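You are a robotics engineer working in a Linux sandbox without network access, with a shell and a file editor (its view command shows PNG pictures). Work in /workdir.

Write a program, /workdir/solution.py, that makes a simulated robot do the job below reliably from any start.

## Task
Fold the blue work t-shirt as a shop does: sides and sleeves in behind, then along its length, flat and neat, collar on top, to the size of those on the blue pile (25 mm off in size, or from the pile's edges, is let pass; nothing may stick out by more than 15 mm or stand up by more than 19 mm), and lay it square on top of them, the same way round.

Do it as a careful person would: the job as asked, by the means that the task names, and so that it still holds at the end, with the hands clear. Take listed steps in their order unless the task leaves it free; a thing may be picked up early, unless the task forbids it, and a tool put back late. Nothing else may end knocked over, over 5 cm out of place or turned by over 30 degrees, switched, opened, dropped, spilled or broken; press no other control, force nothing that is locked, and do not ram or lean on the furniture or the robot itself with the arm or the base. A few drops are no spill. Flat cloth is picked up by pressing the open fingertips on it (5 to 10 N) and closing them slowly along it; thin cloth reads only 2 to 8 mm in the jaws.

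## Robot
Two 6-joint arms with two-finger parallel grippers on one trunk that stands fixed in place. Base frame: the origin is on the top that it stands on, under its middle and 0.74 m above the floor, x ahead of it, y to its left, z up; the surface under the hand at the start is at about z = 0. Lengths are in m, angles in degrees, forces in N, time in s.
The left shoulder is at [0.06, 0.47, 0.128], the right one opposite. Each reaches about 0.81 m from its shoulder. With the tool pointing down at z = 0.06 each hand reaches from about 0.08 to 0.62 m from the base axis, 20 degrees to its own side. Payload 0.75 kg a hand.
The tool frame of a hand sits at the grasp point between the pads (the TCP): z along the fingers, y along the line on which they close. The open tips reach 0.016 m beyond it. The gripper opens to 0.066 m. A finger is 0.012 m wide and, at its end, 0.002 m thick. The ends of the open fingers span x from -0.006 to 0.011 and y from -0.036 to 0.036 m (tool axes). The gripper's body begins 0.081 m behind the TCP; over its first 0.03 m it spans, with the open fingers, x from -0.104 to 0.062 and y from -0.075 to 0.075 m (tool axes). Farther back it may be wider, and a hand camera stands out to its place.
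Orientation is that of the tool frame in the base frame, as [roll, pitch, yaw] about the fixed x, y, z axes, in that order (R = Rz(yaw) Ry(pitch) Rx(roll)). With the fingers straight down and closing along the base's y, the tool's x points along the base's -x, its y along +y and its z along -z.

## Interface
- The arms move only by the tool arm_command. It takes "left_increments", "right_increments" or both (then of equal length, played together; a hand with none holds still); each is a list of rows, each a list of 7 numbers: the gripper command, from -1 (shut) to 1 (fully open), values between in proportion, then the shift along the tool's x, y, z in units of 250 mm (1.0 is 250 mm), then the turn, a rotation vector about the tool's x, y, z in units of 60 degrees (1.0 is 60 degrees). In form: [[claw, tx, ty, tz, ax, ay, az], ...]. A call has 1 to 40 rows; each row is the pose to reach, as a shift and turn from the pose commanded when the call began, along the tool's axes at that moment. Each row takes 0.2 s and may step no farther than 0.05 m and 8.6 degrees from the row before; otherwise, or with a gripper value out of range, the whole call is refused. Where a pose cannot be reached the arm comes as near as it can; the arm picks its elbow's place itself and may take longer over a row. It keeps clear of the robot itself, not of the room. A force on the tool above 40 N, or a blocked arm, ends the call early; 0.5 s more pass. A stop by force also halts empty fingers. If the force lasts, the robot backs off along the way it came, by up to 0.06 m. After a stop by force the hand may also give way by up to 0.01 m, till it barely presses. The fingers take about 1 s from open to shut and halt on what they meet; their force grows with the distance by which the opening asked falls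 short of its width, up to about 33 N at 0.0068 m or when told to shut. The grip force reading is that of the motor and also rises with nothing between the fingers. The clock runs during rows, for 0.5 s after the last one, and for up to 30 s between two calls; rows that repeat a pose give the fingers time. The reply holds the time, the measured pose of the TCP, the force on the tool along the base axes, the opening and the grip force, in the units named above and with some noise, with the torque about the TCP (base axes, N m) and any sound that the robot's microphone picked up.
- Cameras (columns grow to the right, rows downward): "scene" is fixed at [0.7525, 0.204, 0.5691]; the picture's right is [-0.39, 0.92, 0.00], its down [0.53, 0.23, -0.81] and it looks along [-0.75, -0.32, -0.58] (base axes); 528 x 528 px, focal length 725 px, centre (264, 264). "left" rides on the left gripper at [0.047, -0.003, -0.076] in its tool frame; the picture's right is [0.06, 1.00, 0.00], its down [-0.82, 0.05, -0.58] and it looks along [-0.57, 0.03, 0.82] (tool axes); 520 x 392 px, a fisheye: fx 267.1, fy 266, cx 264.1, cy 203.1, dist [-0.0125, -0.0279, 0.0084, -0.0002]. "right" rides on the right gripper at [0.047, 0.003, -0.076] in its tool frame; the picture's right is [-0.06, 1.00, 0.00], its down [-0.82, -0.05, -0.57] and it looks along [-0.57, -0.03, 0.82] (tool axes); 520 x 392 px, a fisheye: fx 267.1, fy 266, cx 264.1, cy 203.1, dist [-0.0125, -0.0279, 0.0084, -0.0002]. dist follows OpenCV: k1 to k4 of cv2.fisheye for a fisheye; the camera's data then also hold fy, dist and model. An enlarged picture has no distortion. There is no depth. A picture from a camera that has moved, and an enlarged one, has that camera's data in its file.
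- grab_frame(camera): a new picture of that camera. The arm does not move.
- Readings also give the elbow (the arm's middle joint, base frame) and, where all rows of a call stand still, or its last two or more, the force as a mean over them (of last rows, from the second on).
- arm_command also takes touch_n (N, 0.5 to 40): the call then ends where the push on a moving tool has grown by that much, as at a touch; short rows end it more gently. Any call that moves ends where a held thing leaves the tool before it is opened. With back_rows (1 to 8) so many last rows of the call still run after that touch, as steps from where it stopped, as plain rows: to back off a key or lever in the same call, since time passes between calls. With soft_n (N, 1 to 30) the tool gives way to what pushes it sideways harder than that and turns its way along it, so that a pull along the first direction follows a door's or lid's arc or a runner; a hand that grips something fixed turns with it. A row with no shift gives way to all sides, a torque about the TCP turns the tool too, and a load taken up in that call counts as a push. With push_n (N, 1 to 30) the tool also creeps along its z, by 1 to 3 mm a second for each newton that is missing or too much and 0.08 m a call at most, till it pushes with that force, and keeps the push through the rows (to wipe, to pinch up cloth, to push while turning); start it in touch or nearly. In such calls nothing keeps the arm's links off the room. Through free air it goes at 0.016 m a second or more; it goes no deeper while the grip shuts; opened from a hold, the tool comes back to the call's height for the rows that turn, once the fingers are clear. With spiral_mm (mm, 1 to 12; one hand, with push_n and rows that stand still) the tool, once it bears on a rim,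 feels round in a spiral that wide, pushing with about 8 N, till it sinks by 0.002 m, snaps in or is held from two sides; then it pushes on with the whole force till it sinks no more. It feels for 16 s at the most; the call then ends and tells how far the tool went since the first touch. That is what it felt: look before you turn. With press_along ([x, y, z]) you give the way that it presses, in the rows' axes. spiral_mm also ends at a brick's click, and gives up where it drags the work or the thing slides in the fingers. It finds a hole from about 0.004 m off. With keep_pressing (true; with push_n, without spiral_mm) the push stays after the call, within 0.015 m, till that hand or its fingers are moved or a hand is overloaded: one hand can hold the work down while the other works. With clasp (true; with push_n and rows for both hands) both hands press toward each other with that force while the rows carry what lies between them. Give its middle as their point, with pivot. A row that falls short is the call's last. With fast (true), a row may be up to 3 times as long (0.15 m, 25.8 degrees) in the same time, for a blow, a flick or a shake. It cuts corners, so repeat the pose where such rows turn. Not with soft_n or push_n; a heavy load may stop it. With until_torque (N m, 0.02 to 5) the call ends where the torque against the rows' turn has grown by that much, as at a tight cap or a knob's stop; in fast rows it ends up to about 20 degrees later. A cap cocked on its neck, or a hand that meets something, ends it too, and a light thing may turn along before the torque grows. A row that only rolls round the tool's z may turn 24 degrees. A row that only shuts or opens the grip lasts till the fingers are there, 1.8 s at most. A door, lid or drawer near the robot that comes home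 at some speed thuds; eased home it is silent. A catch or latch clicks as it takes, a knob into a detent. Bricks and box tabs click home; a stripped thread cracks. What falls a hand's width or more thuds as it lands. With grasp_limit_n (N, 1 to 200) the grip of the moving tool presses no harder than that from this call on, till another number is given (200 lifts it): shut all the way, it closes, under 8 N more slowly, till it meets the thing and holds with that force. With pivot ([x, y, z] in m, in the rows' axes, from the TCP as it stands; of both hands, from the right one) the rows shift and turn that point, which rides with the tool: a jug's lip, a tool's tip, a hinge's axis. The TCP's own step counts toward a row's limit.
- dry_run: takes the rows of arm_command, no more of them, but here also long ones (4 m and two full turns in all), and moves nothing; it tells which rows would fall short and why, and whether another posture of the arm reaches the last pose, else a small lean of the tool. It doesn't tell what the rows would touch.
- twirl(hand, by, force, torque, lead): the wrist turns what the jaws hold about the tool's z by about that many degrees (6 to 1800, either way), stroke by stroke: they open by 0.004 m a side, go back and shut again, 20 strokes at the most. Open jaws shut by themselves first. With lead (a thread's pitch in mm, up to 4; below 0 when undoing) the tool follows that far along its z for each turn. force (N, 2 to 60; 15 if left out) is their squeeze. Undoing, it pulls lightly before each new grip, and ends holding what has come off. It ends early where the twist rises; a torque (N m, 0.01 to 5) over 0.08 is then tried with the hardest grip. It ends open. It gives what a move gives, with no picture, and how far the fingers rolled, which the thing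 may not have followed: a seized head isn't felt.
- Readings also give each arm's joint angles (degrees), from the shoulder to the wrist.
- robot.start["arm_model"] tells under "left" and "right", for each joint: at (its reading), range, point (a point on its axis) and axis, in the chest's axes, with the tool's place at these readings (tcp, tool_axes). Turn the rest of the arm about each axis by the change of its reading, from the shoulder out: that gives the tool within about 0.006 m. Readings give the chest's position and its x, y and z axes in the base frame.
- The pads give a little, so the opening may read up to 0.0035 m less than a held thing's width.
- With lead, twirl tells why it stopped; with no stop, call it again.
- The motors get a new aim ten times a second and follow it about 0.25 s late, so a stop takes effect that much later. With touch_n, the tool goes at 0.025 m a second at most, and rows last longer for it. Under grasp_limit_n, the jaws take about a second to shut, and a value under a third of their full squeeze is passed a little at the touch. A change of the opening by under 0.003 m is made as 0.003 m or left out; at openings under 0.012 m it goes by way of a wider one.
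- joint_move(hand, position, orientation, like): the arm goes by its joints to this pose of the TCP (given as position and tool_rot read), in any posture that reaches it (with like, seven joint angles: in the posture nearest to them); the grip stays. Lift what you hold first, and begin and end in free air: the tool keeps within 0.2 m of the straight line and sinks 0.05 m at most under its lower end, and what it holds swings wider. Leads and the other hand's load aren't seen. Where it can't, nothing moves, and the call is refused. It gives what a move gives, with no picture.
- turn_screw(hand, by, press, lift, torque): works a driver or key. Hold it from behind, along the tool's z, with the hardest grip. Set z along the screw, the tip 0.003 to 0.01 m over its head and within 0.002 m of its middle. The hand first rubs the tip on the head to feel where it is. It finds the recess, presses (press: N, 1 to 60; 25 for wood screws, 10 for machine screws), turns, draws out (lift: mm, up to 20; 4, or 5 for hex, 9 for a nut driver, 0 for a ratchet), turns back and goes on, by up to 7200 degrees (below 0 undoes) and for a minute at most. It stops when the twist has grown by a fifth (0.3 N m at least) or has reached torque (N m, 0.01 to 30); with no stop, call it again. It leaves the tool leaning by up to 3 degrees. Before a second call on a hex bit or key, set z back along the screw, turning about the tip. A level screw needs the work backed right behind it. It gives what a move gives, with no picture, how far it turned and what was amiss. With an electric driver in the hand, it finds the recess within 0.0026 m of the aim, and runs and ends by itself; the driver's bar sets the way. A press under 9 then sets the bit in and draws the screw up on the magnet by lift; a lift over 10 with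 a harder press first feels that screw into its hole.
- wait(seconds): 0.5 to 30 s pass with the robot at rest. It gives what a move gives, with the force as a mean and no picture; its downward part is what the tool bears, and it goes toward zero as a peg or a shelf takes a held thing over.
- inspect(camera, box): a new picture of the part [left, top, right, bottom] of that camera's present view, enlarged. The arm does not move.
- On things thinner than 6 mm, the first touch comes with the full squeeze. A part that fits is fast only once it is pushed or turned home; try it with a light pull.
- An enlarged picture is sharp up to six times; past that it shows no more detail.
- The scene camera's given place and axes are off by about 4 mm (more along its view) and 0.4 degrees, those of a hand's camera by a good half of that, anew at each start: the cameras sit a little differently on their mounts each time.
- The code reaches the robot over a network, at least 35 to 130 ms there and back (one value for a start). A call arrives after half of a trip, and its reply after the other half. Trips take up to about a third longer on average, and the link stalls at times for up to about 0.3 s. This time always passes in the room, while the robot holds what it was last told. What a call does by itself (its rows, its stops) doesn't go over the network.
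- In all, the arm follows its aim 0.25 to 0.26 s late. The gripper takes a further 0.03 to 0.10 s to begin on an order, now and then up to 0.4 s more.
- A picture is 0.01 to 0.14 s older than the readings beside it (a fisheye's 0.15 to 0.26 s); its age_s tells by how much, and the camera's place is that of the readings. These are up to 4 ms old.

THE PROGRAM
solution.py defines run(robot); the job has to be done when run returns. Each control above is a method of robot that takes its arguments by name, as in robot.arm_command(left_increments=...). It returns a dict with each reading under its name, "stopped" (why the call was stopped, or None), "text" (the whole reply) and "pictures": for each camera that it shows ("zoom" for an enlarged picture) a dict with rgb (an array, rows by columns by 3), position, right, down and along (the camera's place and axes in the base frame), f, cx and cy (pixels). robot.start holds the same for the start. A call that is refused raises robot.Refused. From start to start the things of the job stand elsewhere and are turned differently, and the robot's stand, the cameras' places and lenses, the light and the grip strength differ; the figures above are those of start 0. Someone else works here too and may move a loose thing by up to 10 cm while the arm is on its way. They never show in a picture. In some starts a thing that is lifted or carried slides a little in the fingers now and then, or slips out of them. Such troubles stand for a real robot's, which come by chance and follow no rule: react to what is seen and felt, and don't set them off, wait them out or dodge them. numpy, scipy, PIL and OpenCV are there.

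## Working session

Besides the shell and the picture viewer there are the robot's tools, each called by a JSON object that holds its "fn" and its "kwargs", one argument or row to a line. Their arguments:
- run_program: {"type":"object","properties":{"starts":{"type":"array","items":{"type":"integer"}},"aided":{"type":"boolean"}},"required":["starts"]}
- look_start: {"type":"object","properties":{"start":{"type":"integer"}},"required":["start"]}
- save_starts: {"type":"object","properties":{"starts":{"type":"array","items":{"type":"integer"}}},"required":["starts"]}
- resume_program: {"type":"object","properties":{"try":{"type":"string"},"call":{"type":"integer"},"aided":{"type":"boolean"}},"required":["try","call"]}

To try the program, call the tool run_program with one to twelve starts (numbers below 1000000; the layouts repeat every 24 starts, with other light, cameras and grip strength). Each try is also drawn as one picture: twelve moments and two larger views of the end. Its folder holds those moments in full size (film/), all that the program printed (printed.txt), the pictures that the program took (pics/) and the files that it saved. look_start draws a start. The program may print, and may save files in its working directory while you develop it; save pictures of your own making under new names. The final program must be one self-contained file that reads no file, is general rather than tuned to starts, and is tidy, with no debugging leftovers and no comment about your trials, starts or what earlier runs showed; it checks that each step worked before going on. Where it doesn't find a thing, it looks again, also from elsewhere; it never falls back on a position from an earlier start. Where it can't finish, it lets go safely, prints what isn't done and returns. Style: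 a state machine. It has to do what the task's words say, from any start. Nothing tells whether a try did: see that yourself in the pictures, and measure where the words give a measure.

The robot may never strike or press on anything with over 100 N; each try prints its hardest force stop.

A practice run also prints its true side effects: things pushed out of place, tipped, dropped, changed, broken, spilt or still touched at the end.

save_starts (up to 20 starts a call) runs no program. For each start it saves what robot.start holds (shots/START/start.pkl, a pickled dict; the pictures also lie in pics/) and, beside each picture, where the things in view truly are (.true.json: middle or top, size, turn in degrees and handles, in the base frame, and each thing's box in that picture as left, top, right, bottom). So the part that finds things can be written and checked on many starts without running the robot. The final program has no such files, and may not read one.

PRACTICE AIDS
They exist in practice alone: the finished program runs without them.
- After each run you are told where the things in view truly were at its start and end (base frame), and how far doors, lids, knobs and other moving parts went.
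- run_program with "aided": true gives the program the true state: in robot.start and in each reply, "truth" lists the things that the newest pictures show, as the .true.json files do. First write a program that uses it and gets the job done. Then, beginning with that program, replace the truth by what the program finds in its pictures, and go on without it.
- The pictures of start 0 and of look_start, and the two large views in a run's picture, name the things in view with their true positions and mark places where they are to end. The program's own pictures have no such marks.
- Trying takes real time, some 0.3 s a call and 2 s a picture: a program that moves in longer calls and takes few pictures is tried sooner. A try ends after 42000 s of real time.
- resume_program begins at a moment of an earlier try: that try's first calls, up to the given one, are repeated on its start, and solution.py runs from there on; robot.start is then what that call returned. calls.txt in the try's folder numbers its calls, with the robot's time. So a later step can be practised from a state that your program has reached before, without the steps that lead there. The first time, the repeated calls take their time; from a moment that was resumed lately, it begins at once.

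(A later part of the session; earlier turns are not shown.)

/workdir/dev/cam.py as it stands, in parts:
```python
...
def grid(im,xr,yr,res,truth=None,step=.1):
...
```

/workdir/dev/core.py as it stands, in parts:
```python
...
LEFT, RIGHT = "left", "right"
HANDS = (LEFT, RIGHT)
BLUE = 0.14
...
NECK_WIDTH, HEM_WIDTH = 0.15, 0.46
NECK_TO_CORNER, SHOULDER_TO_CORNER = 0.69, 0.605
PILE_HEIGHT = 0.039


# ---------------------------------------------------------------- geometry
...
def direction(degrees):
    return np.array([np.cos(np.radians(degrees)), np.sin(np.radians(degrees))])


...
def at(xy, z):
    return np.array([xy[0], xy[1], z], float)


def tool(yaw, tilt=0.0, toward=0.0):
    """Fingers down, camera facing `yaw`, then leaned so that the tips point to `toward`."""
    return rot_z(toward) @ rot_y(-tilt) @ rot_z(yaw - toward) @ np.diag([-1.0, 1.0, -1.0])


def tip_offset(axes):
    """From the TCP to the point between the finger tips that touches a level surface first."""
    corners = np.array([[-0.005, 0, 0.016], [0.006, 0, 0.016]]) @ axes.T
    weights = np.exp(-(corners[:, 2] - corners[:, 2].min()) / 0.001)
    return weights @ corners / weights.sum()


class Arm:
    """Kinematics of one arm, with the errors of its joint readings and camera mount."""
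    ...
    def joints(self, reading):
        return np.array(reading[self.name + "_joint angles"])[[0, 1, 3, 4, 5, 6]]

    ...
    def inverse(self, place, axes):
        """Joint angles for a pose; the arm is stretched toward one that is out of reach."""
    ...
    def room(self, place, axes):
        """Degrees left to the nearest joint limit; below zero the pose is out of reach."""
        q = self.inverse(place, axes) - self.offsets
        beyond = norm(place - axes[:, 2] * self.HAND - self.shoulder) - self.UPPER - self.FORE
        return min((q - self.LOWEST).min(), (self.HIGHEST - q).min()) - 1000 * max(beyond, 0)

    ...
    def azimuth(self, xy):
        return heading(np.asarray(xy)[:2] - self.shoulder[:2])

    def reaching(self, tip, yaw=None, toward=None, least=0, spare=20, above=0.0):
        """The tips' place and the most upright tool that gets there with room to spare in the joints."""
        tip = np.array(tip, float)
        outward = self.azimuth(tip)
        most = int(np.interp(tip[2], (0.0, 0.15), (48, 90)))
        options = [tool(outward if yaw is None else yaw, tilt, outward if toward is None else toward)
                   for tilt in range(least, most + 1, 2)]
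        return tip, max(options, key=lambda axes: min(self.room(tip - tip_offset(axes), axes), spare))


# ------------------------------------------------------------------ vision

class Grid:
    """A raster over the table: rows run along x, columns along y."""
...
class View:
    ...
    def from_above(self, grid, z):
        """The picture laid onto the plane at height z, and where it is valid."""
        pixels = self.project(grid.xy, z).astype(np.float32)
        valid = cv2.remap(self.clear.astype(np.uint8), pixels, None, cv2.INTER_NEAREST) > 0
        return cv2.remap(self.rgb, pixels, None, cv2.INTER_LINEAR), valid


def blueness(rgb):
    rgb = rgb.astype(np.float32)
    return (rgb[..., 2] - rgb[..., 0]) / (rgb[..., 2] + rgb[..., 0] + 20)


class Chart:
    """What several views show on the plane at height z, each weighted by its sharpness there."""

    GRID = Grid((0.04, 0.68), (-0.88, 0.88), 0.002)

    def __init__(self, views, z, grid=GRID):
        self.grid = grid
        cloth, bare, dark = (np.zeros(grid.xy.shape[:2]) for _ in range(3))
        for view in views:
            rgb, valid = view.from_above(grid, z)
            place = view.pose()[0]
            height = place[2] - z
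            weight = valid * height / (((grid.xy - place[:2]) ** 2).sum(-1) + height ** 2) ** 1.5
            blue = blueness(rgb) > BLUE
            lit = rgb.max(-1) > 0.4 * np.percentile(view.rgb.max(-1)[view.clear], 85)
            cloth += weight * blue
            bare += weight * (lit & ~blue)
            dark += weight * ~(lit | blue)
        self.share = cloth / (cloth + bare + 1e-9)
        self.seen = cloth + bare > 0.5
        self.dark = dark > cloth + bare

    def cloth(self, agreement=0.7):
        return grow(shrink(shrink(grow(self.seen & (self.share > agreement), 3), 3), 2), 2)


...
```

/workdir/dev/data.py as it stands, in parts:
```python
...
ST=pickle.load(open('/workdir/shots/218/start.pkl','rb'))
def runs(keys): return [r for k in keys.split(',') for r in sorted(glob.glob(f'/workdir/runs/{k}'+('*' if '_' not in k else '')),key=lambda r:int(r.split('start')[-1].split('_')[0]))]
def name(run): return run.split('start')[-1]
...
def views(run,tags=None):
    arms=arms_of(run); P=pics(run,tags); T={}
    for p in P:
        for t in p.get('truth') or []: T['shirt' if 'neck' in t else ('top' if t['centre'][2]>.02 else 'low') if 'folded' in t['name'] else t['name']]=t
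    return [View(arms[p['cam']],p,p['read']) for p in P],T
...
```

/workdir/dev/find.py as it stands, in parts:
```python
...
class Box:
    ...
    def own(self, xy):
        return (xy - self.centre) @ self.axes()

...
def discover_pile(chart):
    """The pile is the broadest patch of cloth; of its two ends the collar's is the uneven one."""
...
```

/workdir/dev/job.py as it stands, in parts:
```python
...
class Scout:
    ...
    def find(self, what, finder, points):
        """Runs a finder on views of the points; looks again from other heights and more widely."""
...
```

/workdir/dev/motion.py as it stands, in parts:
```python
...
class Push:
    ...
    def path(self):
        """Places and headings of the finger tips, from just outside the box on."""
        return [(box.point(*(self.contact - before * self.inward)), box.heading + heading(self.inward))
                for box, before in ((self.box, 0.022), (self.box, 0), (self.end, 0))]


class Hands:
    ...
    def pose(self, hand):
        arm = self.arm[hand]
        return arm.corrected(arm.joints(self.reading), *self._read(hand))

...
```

```bash
cd /workdir; cat runs/024_start74/log.txt | cut -c1-190 | grep -v "text:" | head -150
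```

```text
## survey
[1 t=1.6 real=1] survey L[0.273 0.382 0.344] F[ 2  1 -2] w0.0660 R[ 0.272 -0.381  0.343] F[ 0 -1 -5] w0.0660 
[4 t=4.0 real=5] survey L[0.38  0.222 0.286] F[-7  6 -7] w0.0660 R[ 0.382 -0.221  0.284] F[-7 -6 -7] w0.0660 
[7 t=7.3 real=10] survey L[0.244 0.199 0.334] F[ 1 -3  0] w0.0660 R[ 0.246 -0.198  0.334] F[6 7 5] w0.0660 
[10 t=9.4 real=14] survey L[0.259 0.22  0.196] F[ 4 -5  2] w0.0660 R[ 0.259 -0.22   0.196] F[4 6 2] w0.0660 
[13 t=12.4 real=18] survey L[0.417 0.179 0.215] F[-9  7 -4] w0.0660 R[ 0.417 -0.179  0.213] F[-10  -8  -6] w0.0660 
[16 t=14.5 real=23] survey L[0.32  0.225 0.411] F[ 1  0 -4] w0.0660 R[ 0.321 -0.228  0.41 ] F[-1 -1 -6] w0.0660 
[19 t=16.8 real=26] survey L[0.438 0.4   0.278] F[-6  1 -2] w0.0660 R[ 0.44  -0.399  0.276] F[-4  0 -1] w0.0660 
[22 t=19.5 real=30] survey L[0.478 0.398 0.188] F[-1  0  2] w0.0660 R[ 0.479 -0.399  0.189] F[2 1 4] w0.0660 
[25 t=22.9 real=34] survey L[0.321 0.397 0.414] F[ 0  1 -4] w0.0660 R[ 0.322 -0.396  0.412] F[ 0 -1 -6] w0.0660 
[28 t=28.0 real=40] survey L[0.459 0.401 0.256] F[-9  2 -4] w0.0660 R[ 0.458 -0.4    0.254] F[-9 -2 -5] w0.0660 
## pile {'centre': array([0.351, 0.249]), 'heading': np.float64(13.034), 'length': np.float64(0.351), 'width': np.float64(0.276)} -0.816
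## slide_heap
[31 t=49.0 real=127] slideheap R[ 0.452 -0.102  0.054] F[2 1 3] w0.0400 
[32 t=50.6 real=183] slideheap R[ 0.425 -0.06   0.022] F[ -6 -10   5] w0.0398 
[33 t=51.6 real=225] slideheap R[ 0.417 -0.06   0.07 ] F[ 0  0 -6] w0.0400 
[34 t=53.1 real=257] slideheap R[ 0.418 -0.061  0.229] F[ 0  0 -5] w0.0400 
[35 t=54.7 real=258] slideheap R[ 0.397 -0.183  0.282] F[12 10  6] w0.0660 
[37 t=56.4 real=260] slideheap R[ 0.33  -0.357  0.287] F[7 2 5] w0.0660 
[39 t=58.8 real=263] slideheap L[0.337 0.117 0.288] F[-7 10 -8] w0.0660 
[41 t=60.6 real=265] slideheap R[ 0.329 -0.53   0.288] F[-5  1 -5] w0.0660 
[43 t=62.8 real=268] slideheap L[0.325 0.42  0.32 ] F[ 6 -1  4] w0.0660 
[44 t=65.4 real=270] slideheap R[ 0.332 -0.129  0.287] F[ -8 -10  -8] w0.0660 
[46 t=67.6 real=273] slideheap R[ 0.333 -0.129  0.288] F[0 0 2] w0.0660 
[48 t=69.5 real=276] slideheap R[ 0.45  -0.305  0.289] F[-11  -4  -8] w0.0660 
[50 t=71.8 real=279] slideheap L[0.459 0.237 0.288] F[-11   6  -7] w0.0660 
[52 t=74.9 real=282] slideheap R[ 0.391 -0.36   0.286] F[10  2  7] w0.0660 
## spread
   truth spread own [[0.46, 0.083, 0.013], [0.468, -0.08, 0.001], [0.335, -0.394, 0.008], [0.342, -0.118, 0.034]] N [0.371, -0.405, 0.002] open 0.23 top 0.078 corners [[0.525, -0.424, 0.001]
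[55 t=79.1 real=288] spread L[ 0.445 -0.07   0.045] F[ 0 -1  4] w0.0500 R[ 0.509 -0.413  0.048] F[1 1 2] w0.0500 
[56 t=80.1 real=309] spread L[ 0.448 -0.075  0.02 ] F[-2  2  9] w0.0500 R[ 0.511 -0.415  0.017] F[3 0 4] w0.0500 
[57 t=85.7 real=514] spread L[ 0.441 -0.081  0.02 ] F[-4  4  8] w0.0044 R[ 0.511 -0.412  0.017] F[-3  0  3] w0.0072 
[58 t=89.4 real=666] spread L[ 0.405 -0.018  0.516] F[ 0 -2 -3] w0.0044 R[ 0.436 -0.603  0.529] F[ -6   3 -12] w0.0070 
## up
   truth up own [[0.399, -0.022, 0.073], [0.43, -0.024, 0.52], [0.397, -0.536, 0.371], [0.409, -0.575, 0.018]] N [0.43, -0.646, 0.394] open 0.1 top 0.548 corners [[0.435, -0.676, 0.319], [0.
[60 t=93.8 real=842] up L[ 0.167 -0.015  0.087] F[ 1 -2  3] w0.0042 R[ 0.206 -0.601  0.066] F[ 3 -1  2] w0.0068 
[61 t=95.2 real=879] up L[ 0.167 -0.014  0.086] F[ 0 -1  2] w0.0462 R[ 0.206 -0.602  0.066] F[ 2 -2  0] w0.0458 
[62 t=97.5 real=928] up L[0.247 0.035 0.284] F[-3  7 -6] w0.0462 R[ 0.288 -0.508  0.288] F[-4  2 -5] w0.0458 
[63 t=98.9 real=963] up R[ 0.327 -0.474  0.288] F[-5 -1 -4] w0.0660 
[65 t=100.7 real=1018] up R[ 0.508 -0.48   0.288] F[-13   0  -8] w0.0660 
[67 t=103.3 real=1107] up L[0.323 0.421 0.317] F[ 0  0 -4] w0.0462 
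[68 t=105.9 real=1189] up R[ 0.333 -0.129  0.289] F[ -9 -10  -9] w0.0660 
[70 t=107.7 real=1250] up R[ 0.391 -0.302  0.286] F[10  5  6] w0.0660 
[72 t=110.1 real=1327] up R[ 0.215 -0.072  0.289] F[ -5 -12  -8] w0.0660 
[74 t=112.9 real=1419] up R[ 0.328 -0.476  0.288] F[-5  1 -6] w0.0660 
[76 t=116.1 real=1510] up R[ 0.329 -0.531  0.288] F[-5  2 -5] w0.0660 
[78 t=119.6 real=1574] up R[ 0.391 -0.189  0.288] F[-10  -8  -8] w0.0660 
[80 t=121.9 real=1615] up L[0.398 0.177 0.288] F[-7  5 -4] w0.0660 
[82 t=123.5 real=1647] up R[ 0.329 -0.301  0.288] F[7 5 6] w0.0660 
[84 t=125.6 real=1689] up L[0.216 0.058 0.289] F[-3  9 -5] w0.0660 
[86 t=127.5 real=1757] up R[ 0.329 -0.532  0.289] F[-5  2 -4] w0.0660 
## fetch_pile
   truth fetchpile own [[0.478, -0.015, 0.002], [0.199, 0.0, 0.014], [0.205, -0.499, 0.001], [0.414, -0.557, 0.001]] N [0.22, -0.642, 0.002] open 0.66 top 0.051 corners [[0.482, -0.608, 0.01
[89 t=130.0 real=1828] fetchpile L[0.343 0.237 0.284] F[ 8 -7  4] w0.0660 
[91 t=131.9 real=1876] fetchpile L[0.22  0.12  0.289] F[-3  7 -5] w0.0660 
[93 t=134.6 real=1931] fetchpile L[0.46  0.358 0.289] F[-9  2 -7] w0.0660 
[95 t=136.7 real=1969] fetchpile L[0.344 0.361 0.288] F[ 7 -3  4] w0.0660 
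[97 t=139.1 real=2022] fetchpile L[0.277 0.059 0.288] F[-6 12 -8] w0.0660 
[99 t=141.3 real=2059] fetchpile L[0.401 0.175 0.281] F[ 8 -8  5] w0.0660 
## push [0.352 0.249] 13.206 [0.33  0.166] 0.0
   truth push own [[0.478, -0.015, 0.002], [0.199, 0.0, 0.014], [0.205, -0.499, 0.001], [0.414, -0.557, 0.001]] N [0.22, -0.642, 0.002] open 0.66 top 0.051 corners [[0.482, -0.608, 0.011], [
   slabs ([0.347, 0.246, 0.029], 102.0) ([0.334, 0.234, 0.009], 100.0)
[102 t=145.9 real=2133] push L[0.432 0.437 0.058] F[0 0 3] w0.0660 
[103 t=149.0 real=2189] push L[0.444 0.32  0.024] F[-7  4  1] w0.0660 
[104 t=150.2 real=2211] push L[0.44  0.338 0.108] F[ 2 -1 -5] w0.0660 
[105 t=151.6 real=2237] push L[0.439 0.338 0.262] F[-2  1 -4] w0.0660 
## plan [0 1] 0.121 [0.334 0.165] 4.815
[106 t=153.1 real=2263] plan L[0.346 0.298 0.287] F[ 8 -5  4] w0.0660 
[108 t=154.9 real=2292] plan L[0.337 0.117 0.287] F[-8 10 -7] w0.0660 
[110 t=156.5 real=2316] plan L[0.276 0.057 0.287] F[-6 12 -9] w0.0660 
[112 t=159.5 real=2365] plan L[0.325 0.422 0.32 ] F[ 6 -1  3] w0.0660 
[113 t=161.9 real=2406] plan R[ 0.39  -0.188  0.288] F[-10  -9  -8] w0.0660 
## push [0.33  0.174] 1.704 [0.33  0.166] 0.0
   truth push own [[0.478, -0.015, 0.002], [0.199, 0.0, 0.014], [0.205, -0.499, 0.001], [0.414, -0.557, 0.001]] N [0.22, -0.642, 0.002] open 0.66 top 0.051 corners [[0.482, -0.608, 0.011], [
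   slabs ([0.323, 0.167, 0.029], 90.0) ([0.313, 0.173, 0.009], 91.0)
[116 t=163.5 real=2437] push R[ 0.334 -0.186  0.284] F[9 9 7] w0.0660 
[118 t=165.5 real=2468] push R[ 0.331 -0.415  0.289] F[7 1 4] w0.0660 
[120 t=167.3 real=2498] push R[ 0.389 -0.593  0.289] F[-8  3 -7] w0.0660 
[122 t=170.7 real=2573] push R[ 0.216 -0.072  0.288] F[ -4 -11  -9] w0.0660 
[124 t=172.7 real=2620] push R[ 0.27  -0.301  0.288] F[5 3 4] w0.0660 
[126 t=174.8 real=2663] push R[ 0.27  -0.589  0.289] F[-4  4 -5] w0.0660 
[128 t=177.2 real=2707] push L[0.22  0.12  0.288] F[-2  5 -3] w0.0660 
[130 t=179.4 real=2748] push R[ 0.387 -0.362  0.288] F[-7 -2 -6] w0.0660 
[132 t=181.2 real=2779] push R[ 0.272 -0.245  0.287] F[7 6 6] w0.0660 
[134 t=183.4 real=2819] push L[0.322 0.422 0.319] F[-3  0 -5] w0.0660 
[135 t=184.8 real=2843] push R[ 0.335 -0.131  0.288] F[ -9 -10  -8] w0.0660 
[137 t=187.0 real=2880] push R[ 0.331 -0.416  0.289] F[7 2 4] w0.0660 
## fold_sides
## side [ 0.377 -0.629] [ 0.424 -0.018]
[139 t=192.9 real=2982] side L[ 0.415 -0.018  0.04 ] F[0 0 3] w0.0450 R[ 0.369 -0.622  0.048] F[ 1 -1  3] w0.0448 
[140 t=193.9 real=2999] side L[ 0.415 -0.022  0.015] F[0 1 8] w0.0450 R[ 0.369 -0.623  0.019] F[0 0 6] w0.0450 
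[141 t=199.5 real=3185] side L[ 0.415 -0.025  0.015] F[1 0 8] w0.0072 R[ 0.37  -0.624  0.018] F[ 4 -1  9] w0.0062 
[142 t=204.1 real=3318] side L[0.362 0.219 0.521] F[ 0 -2 -6] w0.0032 R[ 0.351 -0.401  0.517] F[-1  1 -4] w0.0032 
## hang2
   truth hang2 own [[0.387, 0.237, 0.408], [0.364, 0.246, 0.165], [0.369, -0.281, 0.031], [0.391, -0.325, 0.31]] N [0.37, -0.422, 0.375] open 0.13 top 0.523 corners [[0.372, -0.446, 0.298], 
[144 t=207.5 real=3403] hang2 L[0.194 0.221 0.336] F[ 4 -7  5] w0.0032 R[ 0.165 -0.403  0.322] F[3 0 3] w0.0032 
[145 t=211.5 real=3524] hang2 L[0.464 0.219 0.07 ] F[-7  4  1] w0.0032 R[ 0.464 -0.404  0.032] F[-9  0  1] w0.0032 
[146 t=212.3 real=3555] hang2 L[0.468 0.212 0.069] F[-8  5  0] w0.0032 R[ 0.465 -0.399  0.032] F[-8 -1  1] w0.0032 
[147 t=213.5 real=3600] hang2 L[0.468 0.212 0.069] F[-3  4  1] w0.0300 R[ 0.465 -0.399  0.032] F[-8 -2  0] w0.0302 
[148 t=215.4 real=3630] hang2 L[0.432 0.221 0.257] F[ 3 -1 -3] w0.0300 R[ 0.419 -0.406  0.26 ] F[ 0  0 -4] w0.0302 
[149 t=216.5 real=3631] hang2 R[ 0.392 -0.416  0.286] F[9 1 4] w0.0660 
[151 t=217.8 real=3633] hang2 L[0.404 0.234 0.282] F[12 -7  5] w0.0660 
[153 t=220.2 real=3636] hang2 R[ 0.333 -0.13   0.288] F[ -8 -10  -8] w0.0660 
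[155 t=222.0 real=3639] hang2 R[ 0.212 -0.246  0.289] F[5 6 4] w0.0660 
[157 t=224.0 real=3641] hang2 R[ 0.306 -0.418  0.319] F[-5  0 -6] w0.0660 
[158 t=225.8 real=3642] hang2 L[0.276 0.056 0.288] F[-6 13 -8] w0.0660 
[160 t=228.0 real=3645] hang2 L[0.284 0.299 0.289] F[ 6 -5  5] w0.0660 
[162 t=230.1 real=3647] hang2 R[ 0.33  -0.189  0.289] F[-7 -7 -6] w0.0660 
[164 t=231.7 real=3650] hang2 R[ 0.39  -0.302  0.285] F[10  5  6] w0.0660 
## fold_and_lay
   truth foldandlay own [[0.382, 0.238, 0.041], [0.253, 0.253, 0.041], [0.364, -0.259, 0.001], [0.291, -0.305, 0.007]] N [0.336, -0.42, 0.002] open 0.56 top 0.067 corners [[0.478, -0.411, 0.
## strip {'centre': array([ 0.342, -0.26 ]), 'heading': np.float64(89.987), 'length': np.float64(0.351), 'width': np.float64(0.294)} {'centre': array([0.329, 0.174]), 'heading': np.float64(0
[167 t=238.6 real=3657] strip L[ 0.243 -0.023  0.162] F[-1 11 -2] w0.0660 R[ 0.423 -0.179  0.158] F[-8 -7 -3] w0.0660 
[168 t=240.2 real=3659] strip L[ 0.24  -0.075  0.055] F[0 0 3] w0.0660 R[ 0.427 -0.077  0.052] F[1 1 3] w0.0660 
[169 t=241.4 real=3688] strip L[ 0.242 -0.08   0.028] F[-1  1 10] w0.0660 R[ 0.428 -0.076  0.023] F[ 4  5 14] w0.0660 
[170 t=243.6 real=3794] strip L[ 0.243 -0.081  0.028] F[ 0 -8 11] w0.0066 R[ 0.429 -0.076  0.023] F[-1  0 12] w0.0068 
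[171 t=245.8 real=3884] strip L[ 0.23  -0.038  0.249] F[ 1 -3 -4] w0.0062 R[ 0.41  -0.07   0.248] F[-1  0 -5] w0.0064 
[172 t=250.4 real=4028] strip L[0.183 0.265 0.442] F[ 2 -4  4] w0.0054 R[0.183 0.063 0.422] F[ -3 -12 -11] w0.0062 
## hang3
   truth hang3 own [[0.212, 0.153, 0.142], [0.202, 0.277, 0.106], [0.176, 0.186, 0.201], [0.162, 0.146, 0.172]] N [0.148, 0.171, 0.098] open 0.08 top 0.447 corners [[0.237, 0.291, 0.115], [0
[174 t=251.6 real=4063] hang3 L[0.179 0.263 0.429] F[-1 -1 -4] w0.0054 R[0.179 0.064 0.415] F[ -3 -10 -10] w0.0062 stopped in row 2 (left hand): the arm was blocked (upper arm on something o
[175 t=253.2 real=4104] hang3 L[0.181 0.265 0.431] F[-1  0 -4] w0.0656 R[0.18  0.065 0.416] F[2 7 7] w0.0660 
[176 t=254.6 real=4129] hang3 L[0.177 0.276 0.552] F[ 1  3 -7] w0.0656 R[0.187 0.065 0.524] F[ 3 10 10] w0.0660 
[177 t=257.8 real=4132] hang3 L[0.325 0.424 0.328] F[0 0 1] w0.0656 R[ 0.306 -0.416  0.315] F[1 0 3] w0.0660 
```

```bash
cd /workdir; grep -A12 "plan \[ 0 -1\]" runs/024_start46/log.txt | grep -E "slabs|plan|push" | cut -c1-140; grep slabs runs/024_start46/log.txt | tail -3; cat dev/x171.py | head -40; cat > /tmp/a.py <<'E'
import sys; sys.path.insert(0,'/workdir/dev')
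from data import *
A={h:Arm(h,ST) for h in HANDS}
def rm(h,tip,ax): return A[h].room(tip-tip_offset(ax),ax)
half=.09
for lr in (0,8,14,20):
  print('right lean',lr)
  for z in (.05,.25,.36,.42):
    for line in (180,150,120,90):
        best=[]
        for x in np.arange(.18,.37,.02):
            for y in np.arange(-.16,.05,.02):
                o=half*direction(line); m=np.array([x,y])
                a=max(rm(LEFT,at(m+o,z),tool(line-180,l,line-180)) for l in (28,)); b=rm(RIGHT,at(m-o,z),tool(line,lr,line))
                best.append((min(a,b),x,y,a,b))
        print('  z',z,'line',line,np.round(max(best),2))
E
python /tmp/a.py
```

```text
## plan [ 0 -1] -0.012 [0.341 0.402] -6.045
[187 t=273.5 real=4710] plan L[0.352 0.359 0.286] F[ 7 -3  2] w0.0660 
[189 t=275.1 real=4712] plan L[0.351 0.484 0.286] F[6 1 5] w0.0660 
[191 t=277.2 real=4715] plan L[0.346 0.238 0.287] F[-7  5 -6] w0.0660 
## push [0.378 0.412] -9.144 [0.351 0.534] -5.13
   truth push own [[0.292, 0.375, 0.041], [0.313, 0.545, 0.039], [0.294, 0.489, 0.044], [0.268, 0.359, 0.044]] N [0.216, 0.474, 0.041] open 
   slabs ([0.36, 0.397, 0.029], 84.0) ([0.344, 0.406, 0.009], 82.0)
[194 t=279.3 real=4726] push L[0.43  0.224 0.057] F[ 1 -1  3] w0.0660 
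[195 t=282.6 real=4812] push L[0.417 0.359 0.02 ] F[ 7 -9  0] w0.0660 
[196 t=283.8 real=4838] push L[0.417 0.355 0.11 ] F[ 1  0 -6] w0.0660 
[197 t=285.4 real=4841] push L[0.418 0.36  0.261] F[ 1 -1 -4] w0.0660 
## plan [ 0 -1] -0.074 [0.351 0.534] -5.182
[198 t=286.7 real=4847] plan L[0.354 0.421 0.287] F[ 7 -2  2] w0.0660 
[200 t=288.2 real=4850] plan L[0.347 0.543 0.287] F[-5 -2 -4] w0.0660 
[202 t=290.5 real=4853] plan L[0.409 0.545 0.286] F[-7 -1 -6] w0.0660 
[204 t=292.6 real=4855] plan L[0.47  0.543 0.285] F[-10  -1  -6] w0.0660 
[206 t=295.8 real=4858] plan L[0.353 0.422 0.286] F[ 7 -2  4] w0.0660 
[208 t=300.3 real=4862] plan L[0.348 0.545 0.286] F[-4 -1 -4] w0.0660 
[210 t=302.4 real=4865] plan L[0.531 0.542 0.285] F[-14  -2  -8] w0.0660 
[212 t=304.0 real=4867] plan L[0.477 0.542 0.329] F[14  2  8] w0.0660 
[214 t=307.1 real=4870] plan L[0.353 0.545 0.335] F[8 1 6] w0.0660 
[216 t=308.8 real=4872] plan L[0.348 0.361 0.337] F[-6  2 -6] w0.0660 
[218 t=313.3 real=4876] plan L[0.349 0.545 0.337] F[-6 -2 -6] w0.0660 
[220 t=314.8 real=4878] plan L[0.47  0.543 0.335] F[-12  -2 -10] w0.0660 
   slabs ([0.36, 0.397, 0.029], 84.0) ([0.344, 0.406, 0.009], 82.0)
   slabs ([0.352, 0.519, 0.029], 95.0) ([0.337, 0.514, 0.009], 93.0)
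   slabs ([0.352, 0.519, 0.029], 95.0) ([0.337, 0.514, 0.009], 93.0)
import sys; sys.path.insert(0,'/workdir/dev')
from motion import *
from rec import *
def setup(robot,n=42):
    robot.start.setdefault('arm_model',pickle.load(open('/workdir/shots/218/start.pkl','rb'))['arm_model'])
    robot=Rec(robot); H=Hands(robot); robot.hands=H
    if 'fake' not in os.getcwd(): H.aim=[h for h in pickle.load(open('/workdir/runs/015_start171/hist.pkl','rb')) if h["n"]<=n][-1]['cmd']
    for h,(o,m) in pickle.load(open('/workdir/runs/016_start171/cal.pk','rb')).items(): H.arm[h].offsets,H.arm[h].mount=o,m
    def P(h,p,yaw=None,toward=None,**k): p=np.array(p,float); return p,H.arm[h].leaning(p,yaw,toward,**k)
    return robot,H,P
def save(robot,H,name): pickle.dump((H.aim,H.claw),open(f'{name}_{robot.n}.pk','wb'))
def hang3(robot,H,P,V,inset=.045,opening=.066,force=11,length=.365,spread=.004):
    G=Grid((.1,.62),(-.7,.1),.002); M=cloth_share(V,G,.004)>.5; M=shrink(grow(M,12),12); M=grow(shrink(M,2),2)
    top=G.xy[0,:,1][M.any(0)].min(); yf=top+length; xs=G.xy[:,0,0][M[:,int((yf+.7)/.002)]]; log('top',top,'edges',xs.min(),xs.max())
    if 'fake' in os.getcwd(): pass
    A=np.array([xs.min()+inset,yf]); B=np.array([xs.max()-inset,yf])
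    T={LEFT:(A,tool(0,26,0)),RIGHT:(B,tool(180))}
    robot.tag='fold'
    H.move({h:(at(xy+[0,.05 if h==LEFT else -.1],.13),R) for h,(xy,R) in T.items()})
    H.pinch(T,floor=.004,opening=opening,force=force); [H.look(h) for h in HANDS]; robot.scene()
    D=norm(H.tip(LEFT)[:2]-H.tip(RIGHT)[:2])+spread; log('D',D,H.tip(LEFT),H.tip(RIGHT))
    def Y(c,th,z):
        l=at(np.array(c)+direction(th)*D/2,z); r=at(np.array(c)-direction(th)*D/2,z)
        return {LEFT:P(LEFT,l,th-180,least=26),RIGHT:P(RIGHT,r,th)}
    m=(A+B)/2; yc=-.08
    H.move(Y(m,180,.10),Y(m+[-.02,.02],175,.25),step=.04); robot.scene('lift2')
    H.move(Y([.28,-.05],160,.38),Y([.21,yc],90,.38),rest=2); robot.scene('hang3')
    H.move(Y([.16,yc],90,.355),Y([.17,yc],90,.335),Y([.33,yc],90,.18),step=.03); robot.scene('half')
    H.move(Y([.50,yc],90,.02),step=.03); robot.scene('down3')
    H.grip({h:.03 for h in HANDS})
    H.move(Y([.515,yc],90,.12),{LEFT:P(LEFT,(.3,.1,.25),-90),RIGHT:P(RIGHT,(.3,-.25,.25),90)},rest=1); robot.scene('end'); [H.look(h) for h in HANDS]
    for x in (.27,.5): H.move({LEFT:P(LEFT,(.3,.35,.25),-90),RIGHT:P(RIGHT,(x,-.12,.25),0)},rest=1); H.look(RIGHT)
right lean 0
  z 0.05 line 180 [37.18  0.18 -0.02 37.18 38.27]
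  z 0.05 line 150 [43.67  0.18 -0.08 43.67 50.58]
  z 0.05 line 120 [32.7   0.36 -0.16 32.7  52.14]
  z 0.05 line 90 [36.28  0.36 -0.1  36.28 51.68]
  z 0.25 line 180 [ 5.25  0.18 -0.02 16.68  5.25]
  z 0.25 line 150 [27.6   0.18 -0.1  27.74 27.6 ]
  z 0.25 line 120 [29.85  0.2  -0.16 31.27 29.85]
  z 0.25 line 90 [29.84  0.24 -0.14 35.77 29.84]
  z 0.36 line 180 [-69.92   0.2   -0.04 -69.92 -66.15]
  z 0.36 line 150 [-16.15   0.18  -0.06 -15.4  -16.15]
  z 0.36 line 120 [ 5.55  0.18 -0.1  15.73  5.55]
  z 0.36 line 90 [ 7.53  0.18 -0.12  7.55  7.53]
  z 0.42 line 180 [-109.78    0.2    -0.04 -109.78 -108.33]
  z 0.42 line 150 [-64.99   0.18  -0.06 -58.59 -64.99]
  z 0.42 line 120 [-32.09   0.18  -0.08 -26.7  -32.09]
  z 0.42 line 90 [-22.6    0.18  -0.08 -22.6  -15.24]
right lean 8
  z 0.05 line 180 [35.76  0.18 -0.02 37.18 35.76]
  z 0.05 line 150 [43.67  0.18 -0.08 43.67 51.17]
  z 0.05 line 120 [32.7   0.36 -0.16 32.7  52.02]
  z 0.05 line 90 [36.28  0.36 -0.1  36.28 44.95]
  z 0.25 line 180 [ 1.09  0.2  -0.04  3.84  1.09]
  z 0.25 line 150 [27.17  0.18 -0.1  27.74 27.17]
  z 0.25 line 120 [33.56  0.18 -0.1  52.83 33.56]
  z 0.25 line 90 [37.47  0.18 -0.08 55.56 37.47]
  z 0.36 line 180 [-71.6    0.18  -0.04 -71.6  -67.41]
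  z 0.36 line 150 [-15.4    0.18  -0.06 -15.4  -14.68]
  z 0.36 line 120 [10.5   0.18 -0.1  15.73 10.5 ]
  z 0.36 line 90 [15.24  0.18 -0.1  19.81 15.24]
  z 0.42 line 180 [-112.49    0.18   -0.04 -111.37 -112.49]
  z 0.42 line 150 [-63.38   0.18  -0.06 -58.59 -63.38]
  z 0.42 line 120 [-26.7    0.18  -0.08 -26.7  -19.82]
  z 0.42 line 90 [-11.05   0.18  -0.06 -11.05  -4.96]
right lean 14
  z 0.05 line 180 [33.67  0.2  -0.04 33.67 34.84]
  z 0.05 line 150 [43.67  0.18 -0.08 43.67 52.39]
  z 0.05 line 120 [32.7   0.36 -0.16 32.7  52.51]
  z 0.05 line 90 [36.28  0.36 -0.1  36.28 40.41]
  z 0.25 line 180 [ 0.51  0.18 -0.04  0.51  2.9 ]
  z 0.25 line 150 [26.6   0.18 -0.1  27.74 26.6 ]
  z 0.25 line 120 [36.56  0.18 -0.08 56.59 36.56]
  z 0.25 line 90 [43.69  0.18 -0.04 54.34 43.69]
  z 0.36 line 180 [-74.18   0.18  -0.04 -71.6  -74.18]
  z 0.36 line 150 [-15.4    0.18  -0.06 -15.4  -12.32]
  z 0.36 line 120 [14.14  0.18 -0.1  15.73 14.14]
  z 0.36 line 90 [21.54  0.18 -0.08 28.17 21.54]
  z 0.42 line 180 [-118.79    0.18   -0.04 -111.37 -118.79]
  z 0.42 line 150 [-60.69   0.18  -0.06 -58.59 -60.69]
  z 0.42 line 120 [-16.49   0.18  -0.06 -14.41 -16.49]
  z 0.42 line 90 [ 2.71  0.18 -0.04 10.9   2.71]
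right lean 20
  z 0.05 line 180 [33.22  0.18 -0.04 33.22 34.34]
  z 0.05 line 150 [43.67  0.18 -0.08 43.67 53.95]
  z 0.05 line 120 [32.7   0.36 -0.16 32.7  51.75]
  z 0.05 line 90 [36.28  0.36 -0.1  36.28 36.57]
  z 0.25 line 180 [-11.84   0.18  -0.04   0.51 -11.84]
  z 0.25 line 150 [25.84  0.18 -0.1  27.74 25.84]
  z 0.25 line 120 [39.8   0.18 -0.04 55.52 39.8 ]
  z 0.25 line 90 [50.36  0.18 -0.02 53.73 50.36]
  z 0.36 line 180 [-80.15   0.18  -0.04 -71.6  -80.15]
  z 0.36 line 150 [-15.4    0.18  -0.06 -15.4   -7.26]
  z 0.36 line 120 [17.76  0.18 -0.08 25.52 17.76]
  z 0.36 line 90 [28.33  0.18 -0.06 34.84 28.33]
  z 0.42 line 180 [-123.83    0.18   -0.04 -111.37 -123.83]
  z 0.42 line 150 [-58.59   0.18  -0.06 -58.59 -56.63]
  z 0.42 line 120 [-14.35   0.18  -0.04   8.   -14.35]
  z 0.42 line 90 [11.1   0.18 -0.02 20.03 11.1 ]
```

```bash
cd /workdir; cat > /tmp/a.py <<'E'
import sys; sys.path.insert(0,'/workdir/dev')
from data import *
A={h:Arm(h,ST) for h in HANDS}
def rm(h,tip,ax): return A[h].room(tip-tip_offset(ax),ax)
half=.09
def roll(line,r): return Rotation.from_rotvec(at(direction(line),0)*np.radians(r)).as_matrix()
for ll,lr in ((28,14),(26,18),(24,20)):
  print('leans',ll,lr)
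  for x,y,z,line in ((.345,-.075,.05,180),(.345,-.075,.15,180),(.33,-.06,.27,175),(.31,-.05,.36,165),(.29,-.04,.41,150),(.26,-.04,.42,130),(.23,-.04,.42,110),(.21,-.04,.42,90),(.2,-.04,.39,90),(.2,-.04,.37,90),(.35,-.04,.22,90),(.51,-.04,.05,90),(.53,-.04,.05,90)):
    o=half*direction(line); m=np.array([x,y]); out=[]
    for h,tip,ax in((LEFT,at(m+o,z),tool(line-180,ll,line-180)),(RIGHT,at(m-o,z),tool(line,lr,line))):
        rs=sorted(range(-70,71,2),key=abs); r=max(rs,key=lambda r:min(rm(h,tip,roll(line,r)@ax),8)); out+=[r,rm(h,tip,roll(line,r)@ax)]
        q=A[h].inverse(tip-tip_offset(roll(line,r)@ax),roll(line,r)@ax); out+=[q]
    print('  ',x,y,z,line,'L roll',out[0],round(out[1]),out[2].round(),'R roll',out[3],round(out[4]),out[5].round())
E
python /tmp/a.py
```

```text
leans 28 14
   0.345 -0.075 0.05 180 L roll 0 24 [ 80.  46.  53. -28.  77.  85.] R roll 0 14 [  43.   54.   35.   10.  101. -136.]
   0.345 -0.075 0.15 180 L roll 0 12 [ 80.  46.  34. -28.  94.  76.] R roll -12 12 [  40.   45.   33.   19.  104. -138.]
   0.33 -0.06 0.27 175 L roll 8 10 [ 80.  35.  31. -25.  98.  70.] R roll -28 10 [  37.   35.   31.   31.  103. -132.]
   0.31 -0.05 0.36 165 L roll 18 14 [ 78.  23.  35. -17.  94.  62.] R roll -36 11 [  37.   26.   32.   33.   99. -120.]
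   0.29 -0.04 0.41 150 L roll 20 11 [74. 17. 32. -6. 97. 47.] R roll -36 14 [  41.   17.   35.   24.   97. -103.]
   0.26 -0.04 0.42 130 L roll 14 9 [ 71.  16.  30.   2. 103.  25.] R roll -24 9 [ 50.  15.  30.  10. 108. -77.]
   0.23 -0.04 0.42 110 L roll 6 8 [ 69.  16.  29.   6. 107.   4.] R roll -14 9 [ 59.  12.  32.   2. 117. -51.]
   0.21 -0.04 0.42 90 L roll -6 10 [ 68.  15.  31.   5. 106. -21.] R roll -10 8 [ 69.   8.  37.  -5. 118. -25.]
   0.2 -0.04 0.39 90 L roll 0 26 [ 67.   9.  47.  11.  98. -19.] R roll 0 12 [ 64.   5.  49.   7. 114. -22.]
   0.2 -0.04 0.37 90 L roll 0 34 [ 67.   6.  56.  11.  92. -20.] R roll 0 18 [ 64.   1.  58.   6. 108. -23.]
   0.35 -0.04 0.22 90 L roll 0 52 [ 48.  15.  73.  19.  72. -45.] R roll 0 42 [ 45.  10.  76.  10.  84. -45.]
   0.51 -0.04 0.05 90 L roll 0 24 [ 36.  46.  53.  25.  66. -62.] R roll 0 29 [ 33.  41.  60.  12.  72. -60.]
   0.53 -0.04 0.05 90 L roll 0 19 [ 35.  51.  43.  24.  70. -61.] R roll 0 25 [ 32.  45.  51.  12.  76. -60.]
leans 26 18
   0.345 -0.075 0.05 180 L roll 0 24 [ 79.  46.  52. -26.  77.  84.] R roll -2 9 [  42.   57.   30.   14.  105. -137.]
   0.345 -0.075 0.15 180 L roll 0 10 [ 79.  47.  31. -26.  96.  75.] R roll -16 12 [  38.   46.   33.   24.  105. -139.]
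   0.33 -0.06 0.27 175 L roll 10 13 [ 79.  33.  34. -22.  95.  71.] R roll -32 13 [  35.   35.   34.   37.  102. -135.]
   0.31 -0.05 0.36 165 L roll 18 10 [ 77.  24.  31. -15.  97.  61.] R roll -38 11 [  35.   27.   32.   38.  100. -122.]
   0.29 -0.04 0.41 150 L roll 22 11 [73. 17. 32. -3. 97. 47.] R roll -36 12 [  40.   19.   33.   29.   99. -104.]
   0.26 -0.04 0.42 130 L roll 18 8 [ 69.  17.  29.   7. 103.  26.] R roll -24 12 [ 48.  14.  34.  15. 106. -78.]
   0.23 -0.04 0.42 110 L roll 22 9 [ 61.  17.  31.  25. 107.   9.] R roll -10 8 [ 56.  13.  30.  10. 118. -50.]
   0.21 -0.04 0.42 90 L roll -12 10 [ 72.  14.  31.  -2. 106. -22.] R roll -2 9 [ 63.   7.  38.   7. 117. -23.]
   0.2 -0.04 0.39 90 L roll 0 22 [ 67.  11.  43.  10. 101. -19.] R roll 0 18 [ 63.   1.  54.   8. 108. -23.]
   0.2 -0.04 0.37 90 L roll 0 30 [ 67.   8.  53.  10.  96. -20.] R roll 0 23 [ 63.  -2.  62.   8. 103. -24.]
   0.35 -0.04 0.22 90 L roll 0 49 [ 49.  16.  71.  18.  74. -43.] R roll 0 46 [ 44.   8.  80.  13.  80. -47.]
   0.51 -0.04 0.05 90 L roll 0 23 [ 36.  47.  50.  22.  68. -60.] R roll 0 31 [ 32.  39.  63.  16.  69. -63.]
   0.53 -0.04 0.05 90 L roll 0 17 [ 35.  53.  40.  22.  73. -59.] R roll 0 26 [ 31.  44.  55.  16.  72. -63.]
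leans 24 20
   0.345 -0.075 0.05 180 L roll 0 23 [ 78.  47.  51. -24.  78.  82.] R roll -4 9 [  41.   57.   30.   16.  105. -137.]
   0.345 -0.075 0.15 180 L roll 2 14 [ 78.  45.  35. -23.  92.  76.] R roll -18 12 [  37.   46.   33.   27.  105. -140.]
   0.33 -0.06 0.27 175 L roll 10 10 [ 78.  34.  32. -20.  97.  70.] R roll -32 8 [  35.   38.   30.   39.  105. -133.]
   0.31 -0.05 0.36 165 L roll 20 12 [ 76.  23.  33. -12.  95.  61.] R roll -40 14 [  34.   26.   35.   41.   98. -124.]
   0.29 -0.04 0.41 150 L roll 24 11 [71. 17. 32.  1. 97. 47.] R roll -36 10 [  39.   20.   32.   32.  100. -104.]
   0.26 -0.04 0.42 130 L roll 22 8 [ 66.  17.  30.  13. 104.  27.] R roll -24 14 [ 47.  13.  35.  18. 105. -79.]
   0.23 -0.04 0.42 110 L roll 30 10 [ 57.  18.  31.  34. 108.  11.] R roll -8 8 [ 54.  14.  30.  14. 118. -49.]
   0.21 -0.04 0.42 90 L roll -16 9 [ 74.  15.  30.  -8. 107. -23.] R roll 0 11 [ 61.   6.  41.  11. 115. -23.]
   0.2 -0.04 0.39 90 L roll 0 17 [ 67.  14.  39.   9. 105. -18.] R roll 0 20 [ 63.  -1.  57.   9. 106. -23.]
   0.2 -0.04 0.37 90 L roll 0 27 [ 67.  10.  49.   9.  99. -19.] R roll 0 25 [ 63.  -3.  65.   9. 101. -24.]
   0.35 -0.04 0.22 90 L roll 0 47 [ 49.  17.  68.  16.  76. -42.] R roll 0 48 [ 43.   7.  81.  15.  78. -48.]
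   0.51 -0.04 0.05 90 L roll 0 22 [ 37.  48.  48.  20.  70. -58.] R roll 0 31 [ 31.  39.  65.  19.  67. -65.]
   0.53 -0.04 0.05 90 L roll 0 15 [ 36.  54.  37.  20.  75. -57.] R roll 0 27 [ 30.  43.  57.  18.  70. -65.]
```

```bash
cd /workdir; mkdir -p dev/old024; cp dev/{core,find,motion,job}.py dev/old024/
python - <<'E'
import re
def sub(path,a,b):
    s=open(path).read(); assert s.count(a)==1,(path,a,s.count(a)); open(path,'w').write(s.replace(a,b))
def between(path,a,b,new):
    s=open(path).read(); i=s.index(a); j=s.index(b,i) if b else len(s); open(path,'w').write(s[:i]+new+s[j:])
C='/workdir/dev/core.py'; F='/workdir/dev/find.py'; M='/workdir/dev/motion.py'
sub(C,'NECK_TO_CORNER, SHOULDER_TO_CORNER = 0.69, 0.605\n','NECK_TO_CORNER, SHOULDER_TO_CORNER, SHOULDER_TO_HEM = 0.69, 0.605, 0.66\n')
between(C,'    def reaching(self','# ------------------------------------------------------------------ vision','''    def first_in_reach(self, tip, options, spare):
        """The tips' place and the first of the tool's axes that get there with room to spare in the joints."""
        tip = np.array(tip, float)
        return tip, max(options, key=lambda axes: min(self.room(tip - tip_offset(axes), axes), spare))

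    def reaching(self, tip, yaw=None, toward=None, least=0, spare=20):
        """The tips' place and the most upright tool that gets there."""
        outward = self.azimuth(tip)
        most = int(np.interp(tip[2], (0.0, 0.15), (48, 90)))
        return self.first_in_reach(tip, [
            tool(outward if yaw is None else yaw, tilt, outward if toward is None else toward)
            for tilt in range(least, most + 1, 2)], spare)


''')
between(C,'class Chart:','    def cloth(self','''class Chart:
    """Where several views show cloth that fills the given heights, each view weighted by its sharpness."""

    GRID = Grid((0.04, 0.68), (-0.88, 0.88), 0.002)

    def __init__(self, views, heights, grid=GRID):
        self.grid = grid
        cloth, bare, dark = (np.zeros(grid.xy.shape[:2]) for _ in range(3))
        for view in views:
            rgb, valid = (np.array(part) for part in zip(*(view.from_above(grid, z) for z in heights)))
            place = view.pose()[0]
            above = place[2] - np.mean(heights)
            weight = valid.all(0) * above / (((grid.xy - place[:2]) ** 2).sum(-1) + above ** 2) ** 1.5
            blue = blueness(rgb) > BLUE
            lit = rgb.max(-1) > 0.4 * np.percentile(view.rgb.max(-1)[view.clear], 85)
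            is_cloth, is_bare = blue.all(0), (lit & ~blue).any(0)
            cloth += weight * is_cloth
            bare += weight * is_bare
            dark += weight * ~(is_cloth | is_bare)
        self.share = cloth / (cloth + bare + 1e-9)
        self.seen = cloth + bare > 0.5
        self.dark = dark > cloth + bare

''')
sub(C,'PILE_HEIGHT = 0.039\n','PILE_HEIGHT = 0.039\nON_TABLE, ON_PILE = (0.004,), (0.008, 0.033)\n')
E
cat > /tmp/a.py <<'E'
import sys; sys.path.insert(0,'/workdir/dev')
from data import *
for r in runs('017,018'):
    V,T=views(r,'survey'); out=[]
    for hs in((.028,),(.008,.033),(.004,.038)):
        B=discover_pile(Chart(V,hs))
        if B is None: out+=['None']; continue
        t=T['top']; out+=[(B.own(np.array(t['centre'][:2]))*1000).round(),round(B.heading-(t['yaw']-90),1),round(B.length,3),round(B.width,3),'|']
    print(name(r),*out)
E
python /tmp/a.py
```

```text
0 [-0.  0.] -0.5 0.35 0.279 | [-1.  0.] -0.4 0.345 0.274 | [-2.  1.] 0.3 0.34 0.269 |
1 [-3.  0.] -0.3 0.355 0.279 | [-3.  2.] -0.5 0.351 0.274 | [-4.  3.] -0.2 0.346 0.269 |
2 [-6.  0.] 1.0 0.35 0.275 | [-6. -0.] 1.1 0.344 0.272 | [-5. -1.] 1.4 0.341 0.268 |
3 [-6.  2.] -0.9 0.348 0.276 | [-7.  2.] -0.9 0.342 0.273 | [-8.  2.] -1.4 0.336 0.269 |
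4 [ 6. -2.] -1.2 0.357 0.284 | [6. 1.] -1.1 0.35 0.278 | None
5 [-4.  0.] -1.2 0.359 0.29 | None None
6 [-4. -4.] 0.5 0.347 0.275 | [-6. -3.] 1.0 0.34 0.269 | [-6. -2.] 1.5 0.335 0.265 |
7 [-5. -3.] 1.3 0.345 0.277 | [-5. -3.] 1.1 0.339 0.272 | [-6. -4.] 1.4 0.333 0.265 |
8 [-9.  4.] -1.5 0.35 0.279 | [-9.  4.] -1.6 0.344 0.277 | [-9.  5.] -1.5 0.339 0.273 |
9 [ 3. -3.] -0.8 0.354 0.281 | [ 4. -2.] -0.1 0.348 0.275 | None
10 [-9. -1.] 0.5 0.349 0.278 | [-9. -0.] 0.4 0.345 0.272 | [-8.  1.] 0.7 0.342 0.268 |
11 [-3.  6.] -0.4 0.348 0.278 | [-4.  6.] -0.1 0.342 0.275 | [-5.  5.] -0.2 0.336 0.271 |
12 [ 0. -0.] -0.6 0.355 0.281 | [0. 2.] 0.1 0.35 0.276 | [0. 4.] 0.5 0.345 0.269 |
13 [-4. -1.] -0.4 0.341 0.273 | [-5. -1.] -0.5 0.335 0.27 | [-5. -1.] -0.3 0.33 0.267 |
14 [-10.   0.] 0.5 0.346 0.275 | [-10.  -0.] 0.5 0.34 0.27 | [-11.  -1.] 0.7 0.334 0.264 |
17 [-1.  2.] -0.2 0.349 0.276 | [-2.  2.] 0.2 0.344 0.274 | [-3.  2.] 0.4 0.337 0.271 |
19 [-2. -2.] 0.1 0.346 0.279 | [-1. -2.] -0.3 0.345 0.275 | [-3. -1.] -0.4 0.338 0.271 |
21 [-6.  6.] -1.3 0.355 0.282 | None None
22 [4. 1.] -0.6 0.357 0.283 | [5. 3.] -0.7 0.352 0.277 | None
23 [-7. -0.] 0.5 0.346 0.276 | [-8. -1.] 0.9 0.339 0.27 | [-8. -1.] 0.8 0.333 0.265 |
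```

```bash
cd /workdir; sed -i 's/for hs in((.028,),(.008,.033),(.004,.038)):/for hs in((.028,),(.012,.028),(.016,.028)):/' /tmp/a.py; python /tmp/a.py
```

```text
0 [-0.  0.] -0.5 0.35 0.279 | [-0. -0.] -0.7 0.35 0.279 | [-0. -0.] -0.7 0.35 0.279 |
1 [-3.  0.] -0.3 0.355 0.279 | [-4.  0.] -0.4 0.354 0.279 | [-4.  0.] -0.4 0.354 0.279 |
2 [-6.  0.] 1.0 0.35 0.275 | [-6.  0.] 1.0 0.349 0.275 | [-6.  0.] 1.0 0.349 0.276 |
3 [-6.  2.] -0.9 0.348 0.276 | [-6.  2.] -0.8 0.348 0.276 | [-6.  2.] -1.0 0.348 0.275 |
4 [ 6. -2.] -1.2 0.357 0.284 | [ 4. -2.] -1.2 0.355 0.283 | [ 4. -2.] -1.2 0.354 0.284 |
5 [-4.  0.] -1.2 0.359 0.29 | [-5. -1.] -1.0 0.357 0.287 | [-4. -1.] -1.0 0.358 0.288 |
6 [-4. -4.] 0.5 0.347 0.275 | [-5. -4.] 0.5 0.346 0.275 | [-4. -4.] 0.5 0.347 0.275 |
7 [-5. -3.] 1.3 0.345 0.277 | [-4. -3.] 1.0 0.346 0.276 | [-5. -3.] 1.0 0.345 0.276 |
8 [-9.  4.] -1.5 0.35 0.279 | [-8.  4.] -1.6 0.349 0.28 | [-8.  4.] -1.7 0.349 0.279 |
9 [ 3. -3.] -0.8 0.354 0.281 | [ 3. -4.] -0.8 0.354 0.281 | [ 3. -4.] -0.8 0.354 0.281 |
10 [-9. -1.] 0.5 0.349 0.278 | [-8. -1.] 0.2 0.353 0.279 | [-8. -1.] 0.2 0.353 0.279 |
11 [-3.  6.] -0.4 0.348 0.278 | [-3.  6.] -0.4 0.349 0.277 | [-3.  6.] -0.4 0.348 0.277 |
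12 [ 0. -0.] -0.6 0.355 0.281 | [-1.  0.] -0.7 0.354 0.282 | [-0. -0.] -0.7 0.355 0.281 |
13 [-4. -1.] -0.4 0.341 0.273 | [-4. -1.] -0.6 0.341 0.274 | [-4. -1.] -0.4 0.341 0.273 |
14 [-10.   0.] 0.5 0.346 0.275 | [-9.  1.] 0.7 0.346 0.274 | [-10.   1.] 0.7 0.347 0.274 |
17 [-1.  2.] -0.2 0.349 0.276 | [-1.  2.] 0.1 0.349 0.276 | [-1.  2.] -0.1 0.348 0.276 |
19 [-2. -2.] 0.1 0.346 0.279 | [-2. -2.] 0.0 0.349 0.279 | [-2. -2.] 0.0 0.349 0.279 |
21 [-6.  6.] -1.3 0.355 0.282 | [-7.  6.] -1.5 0.353 0.282 | [-6.  6.] -1.4 0.354 0.282 |
22 [4. 1.] -0.6 0.357 0.283 | [4. 1.] -0.7 0.356 0.283 | [3. 1.] -0.7 0.356 0.283 |
23 [-7. -0.] 0.5 0.346 0.276 | [-7. -1.] 0.5 0.347 0.276 | [-7. -1.] 0.5 0.346 0.276 |
```

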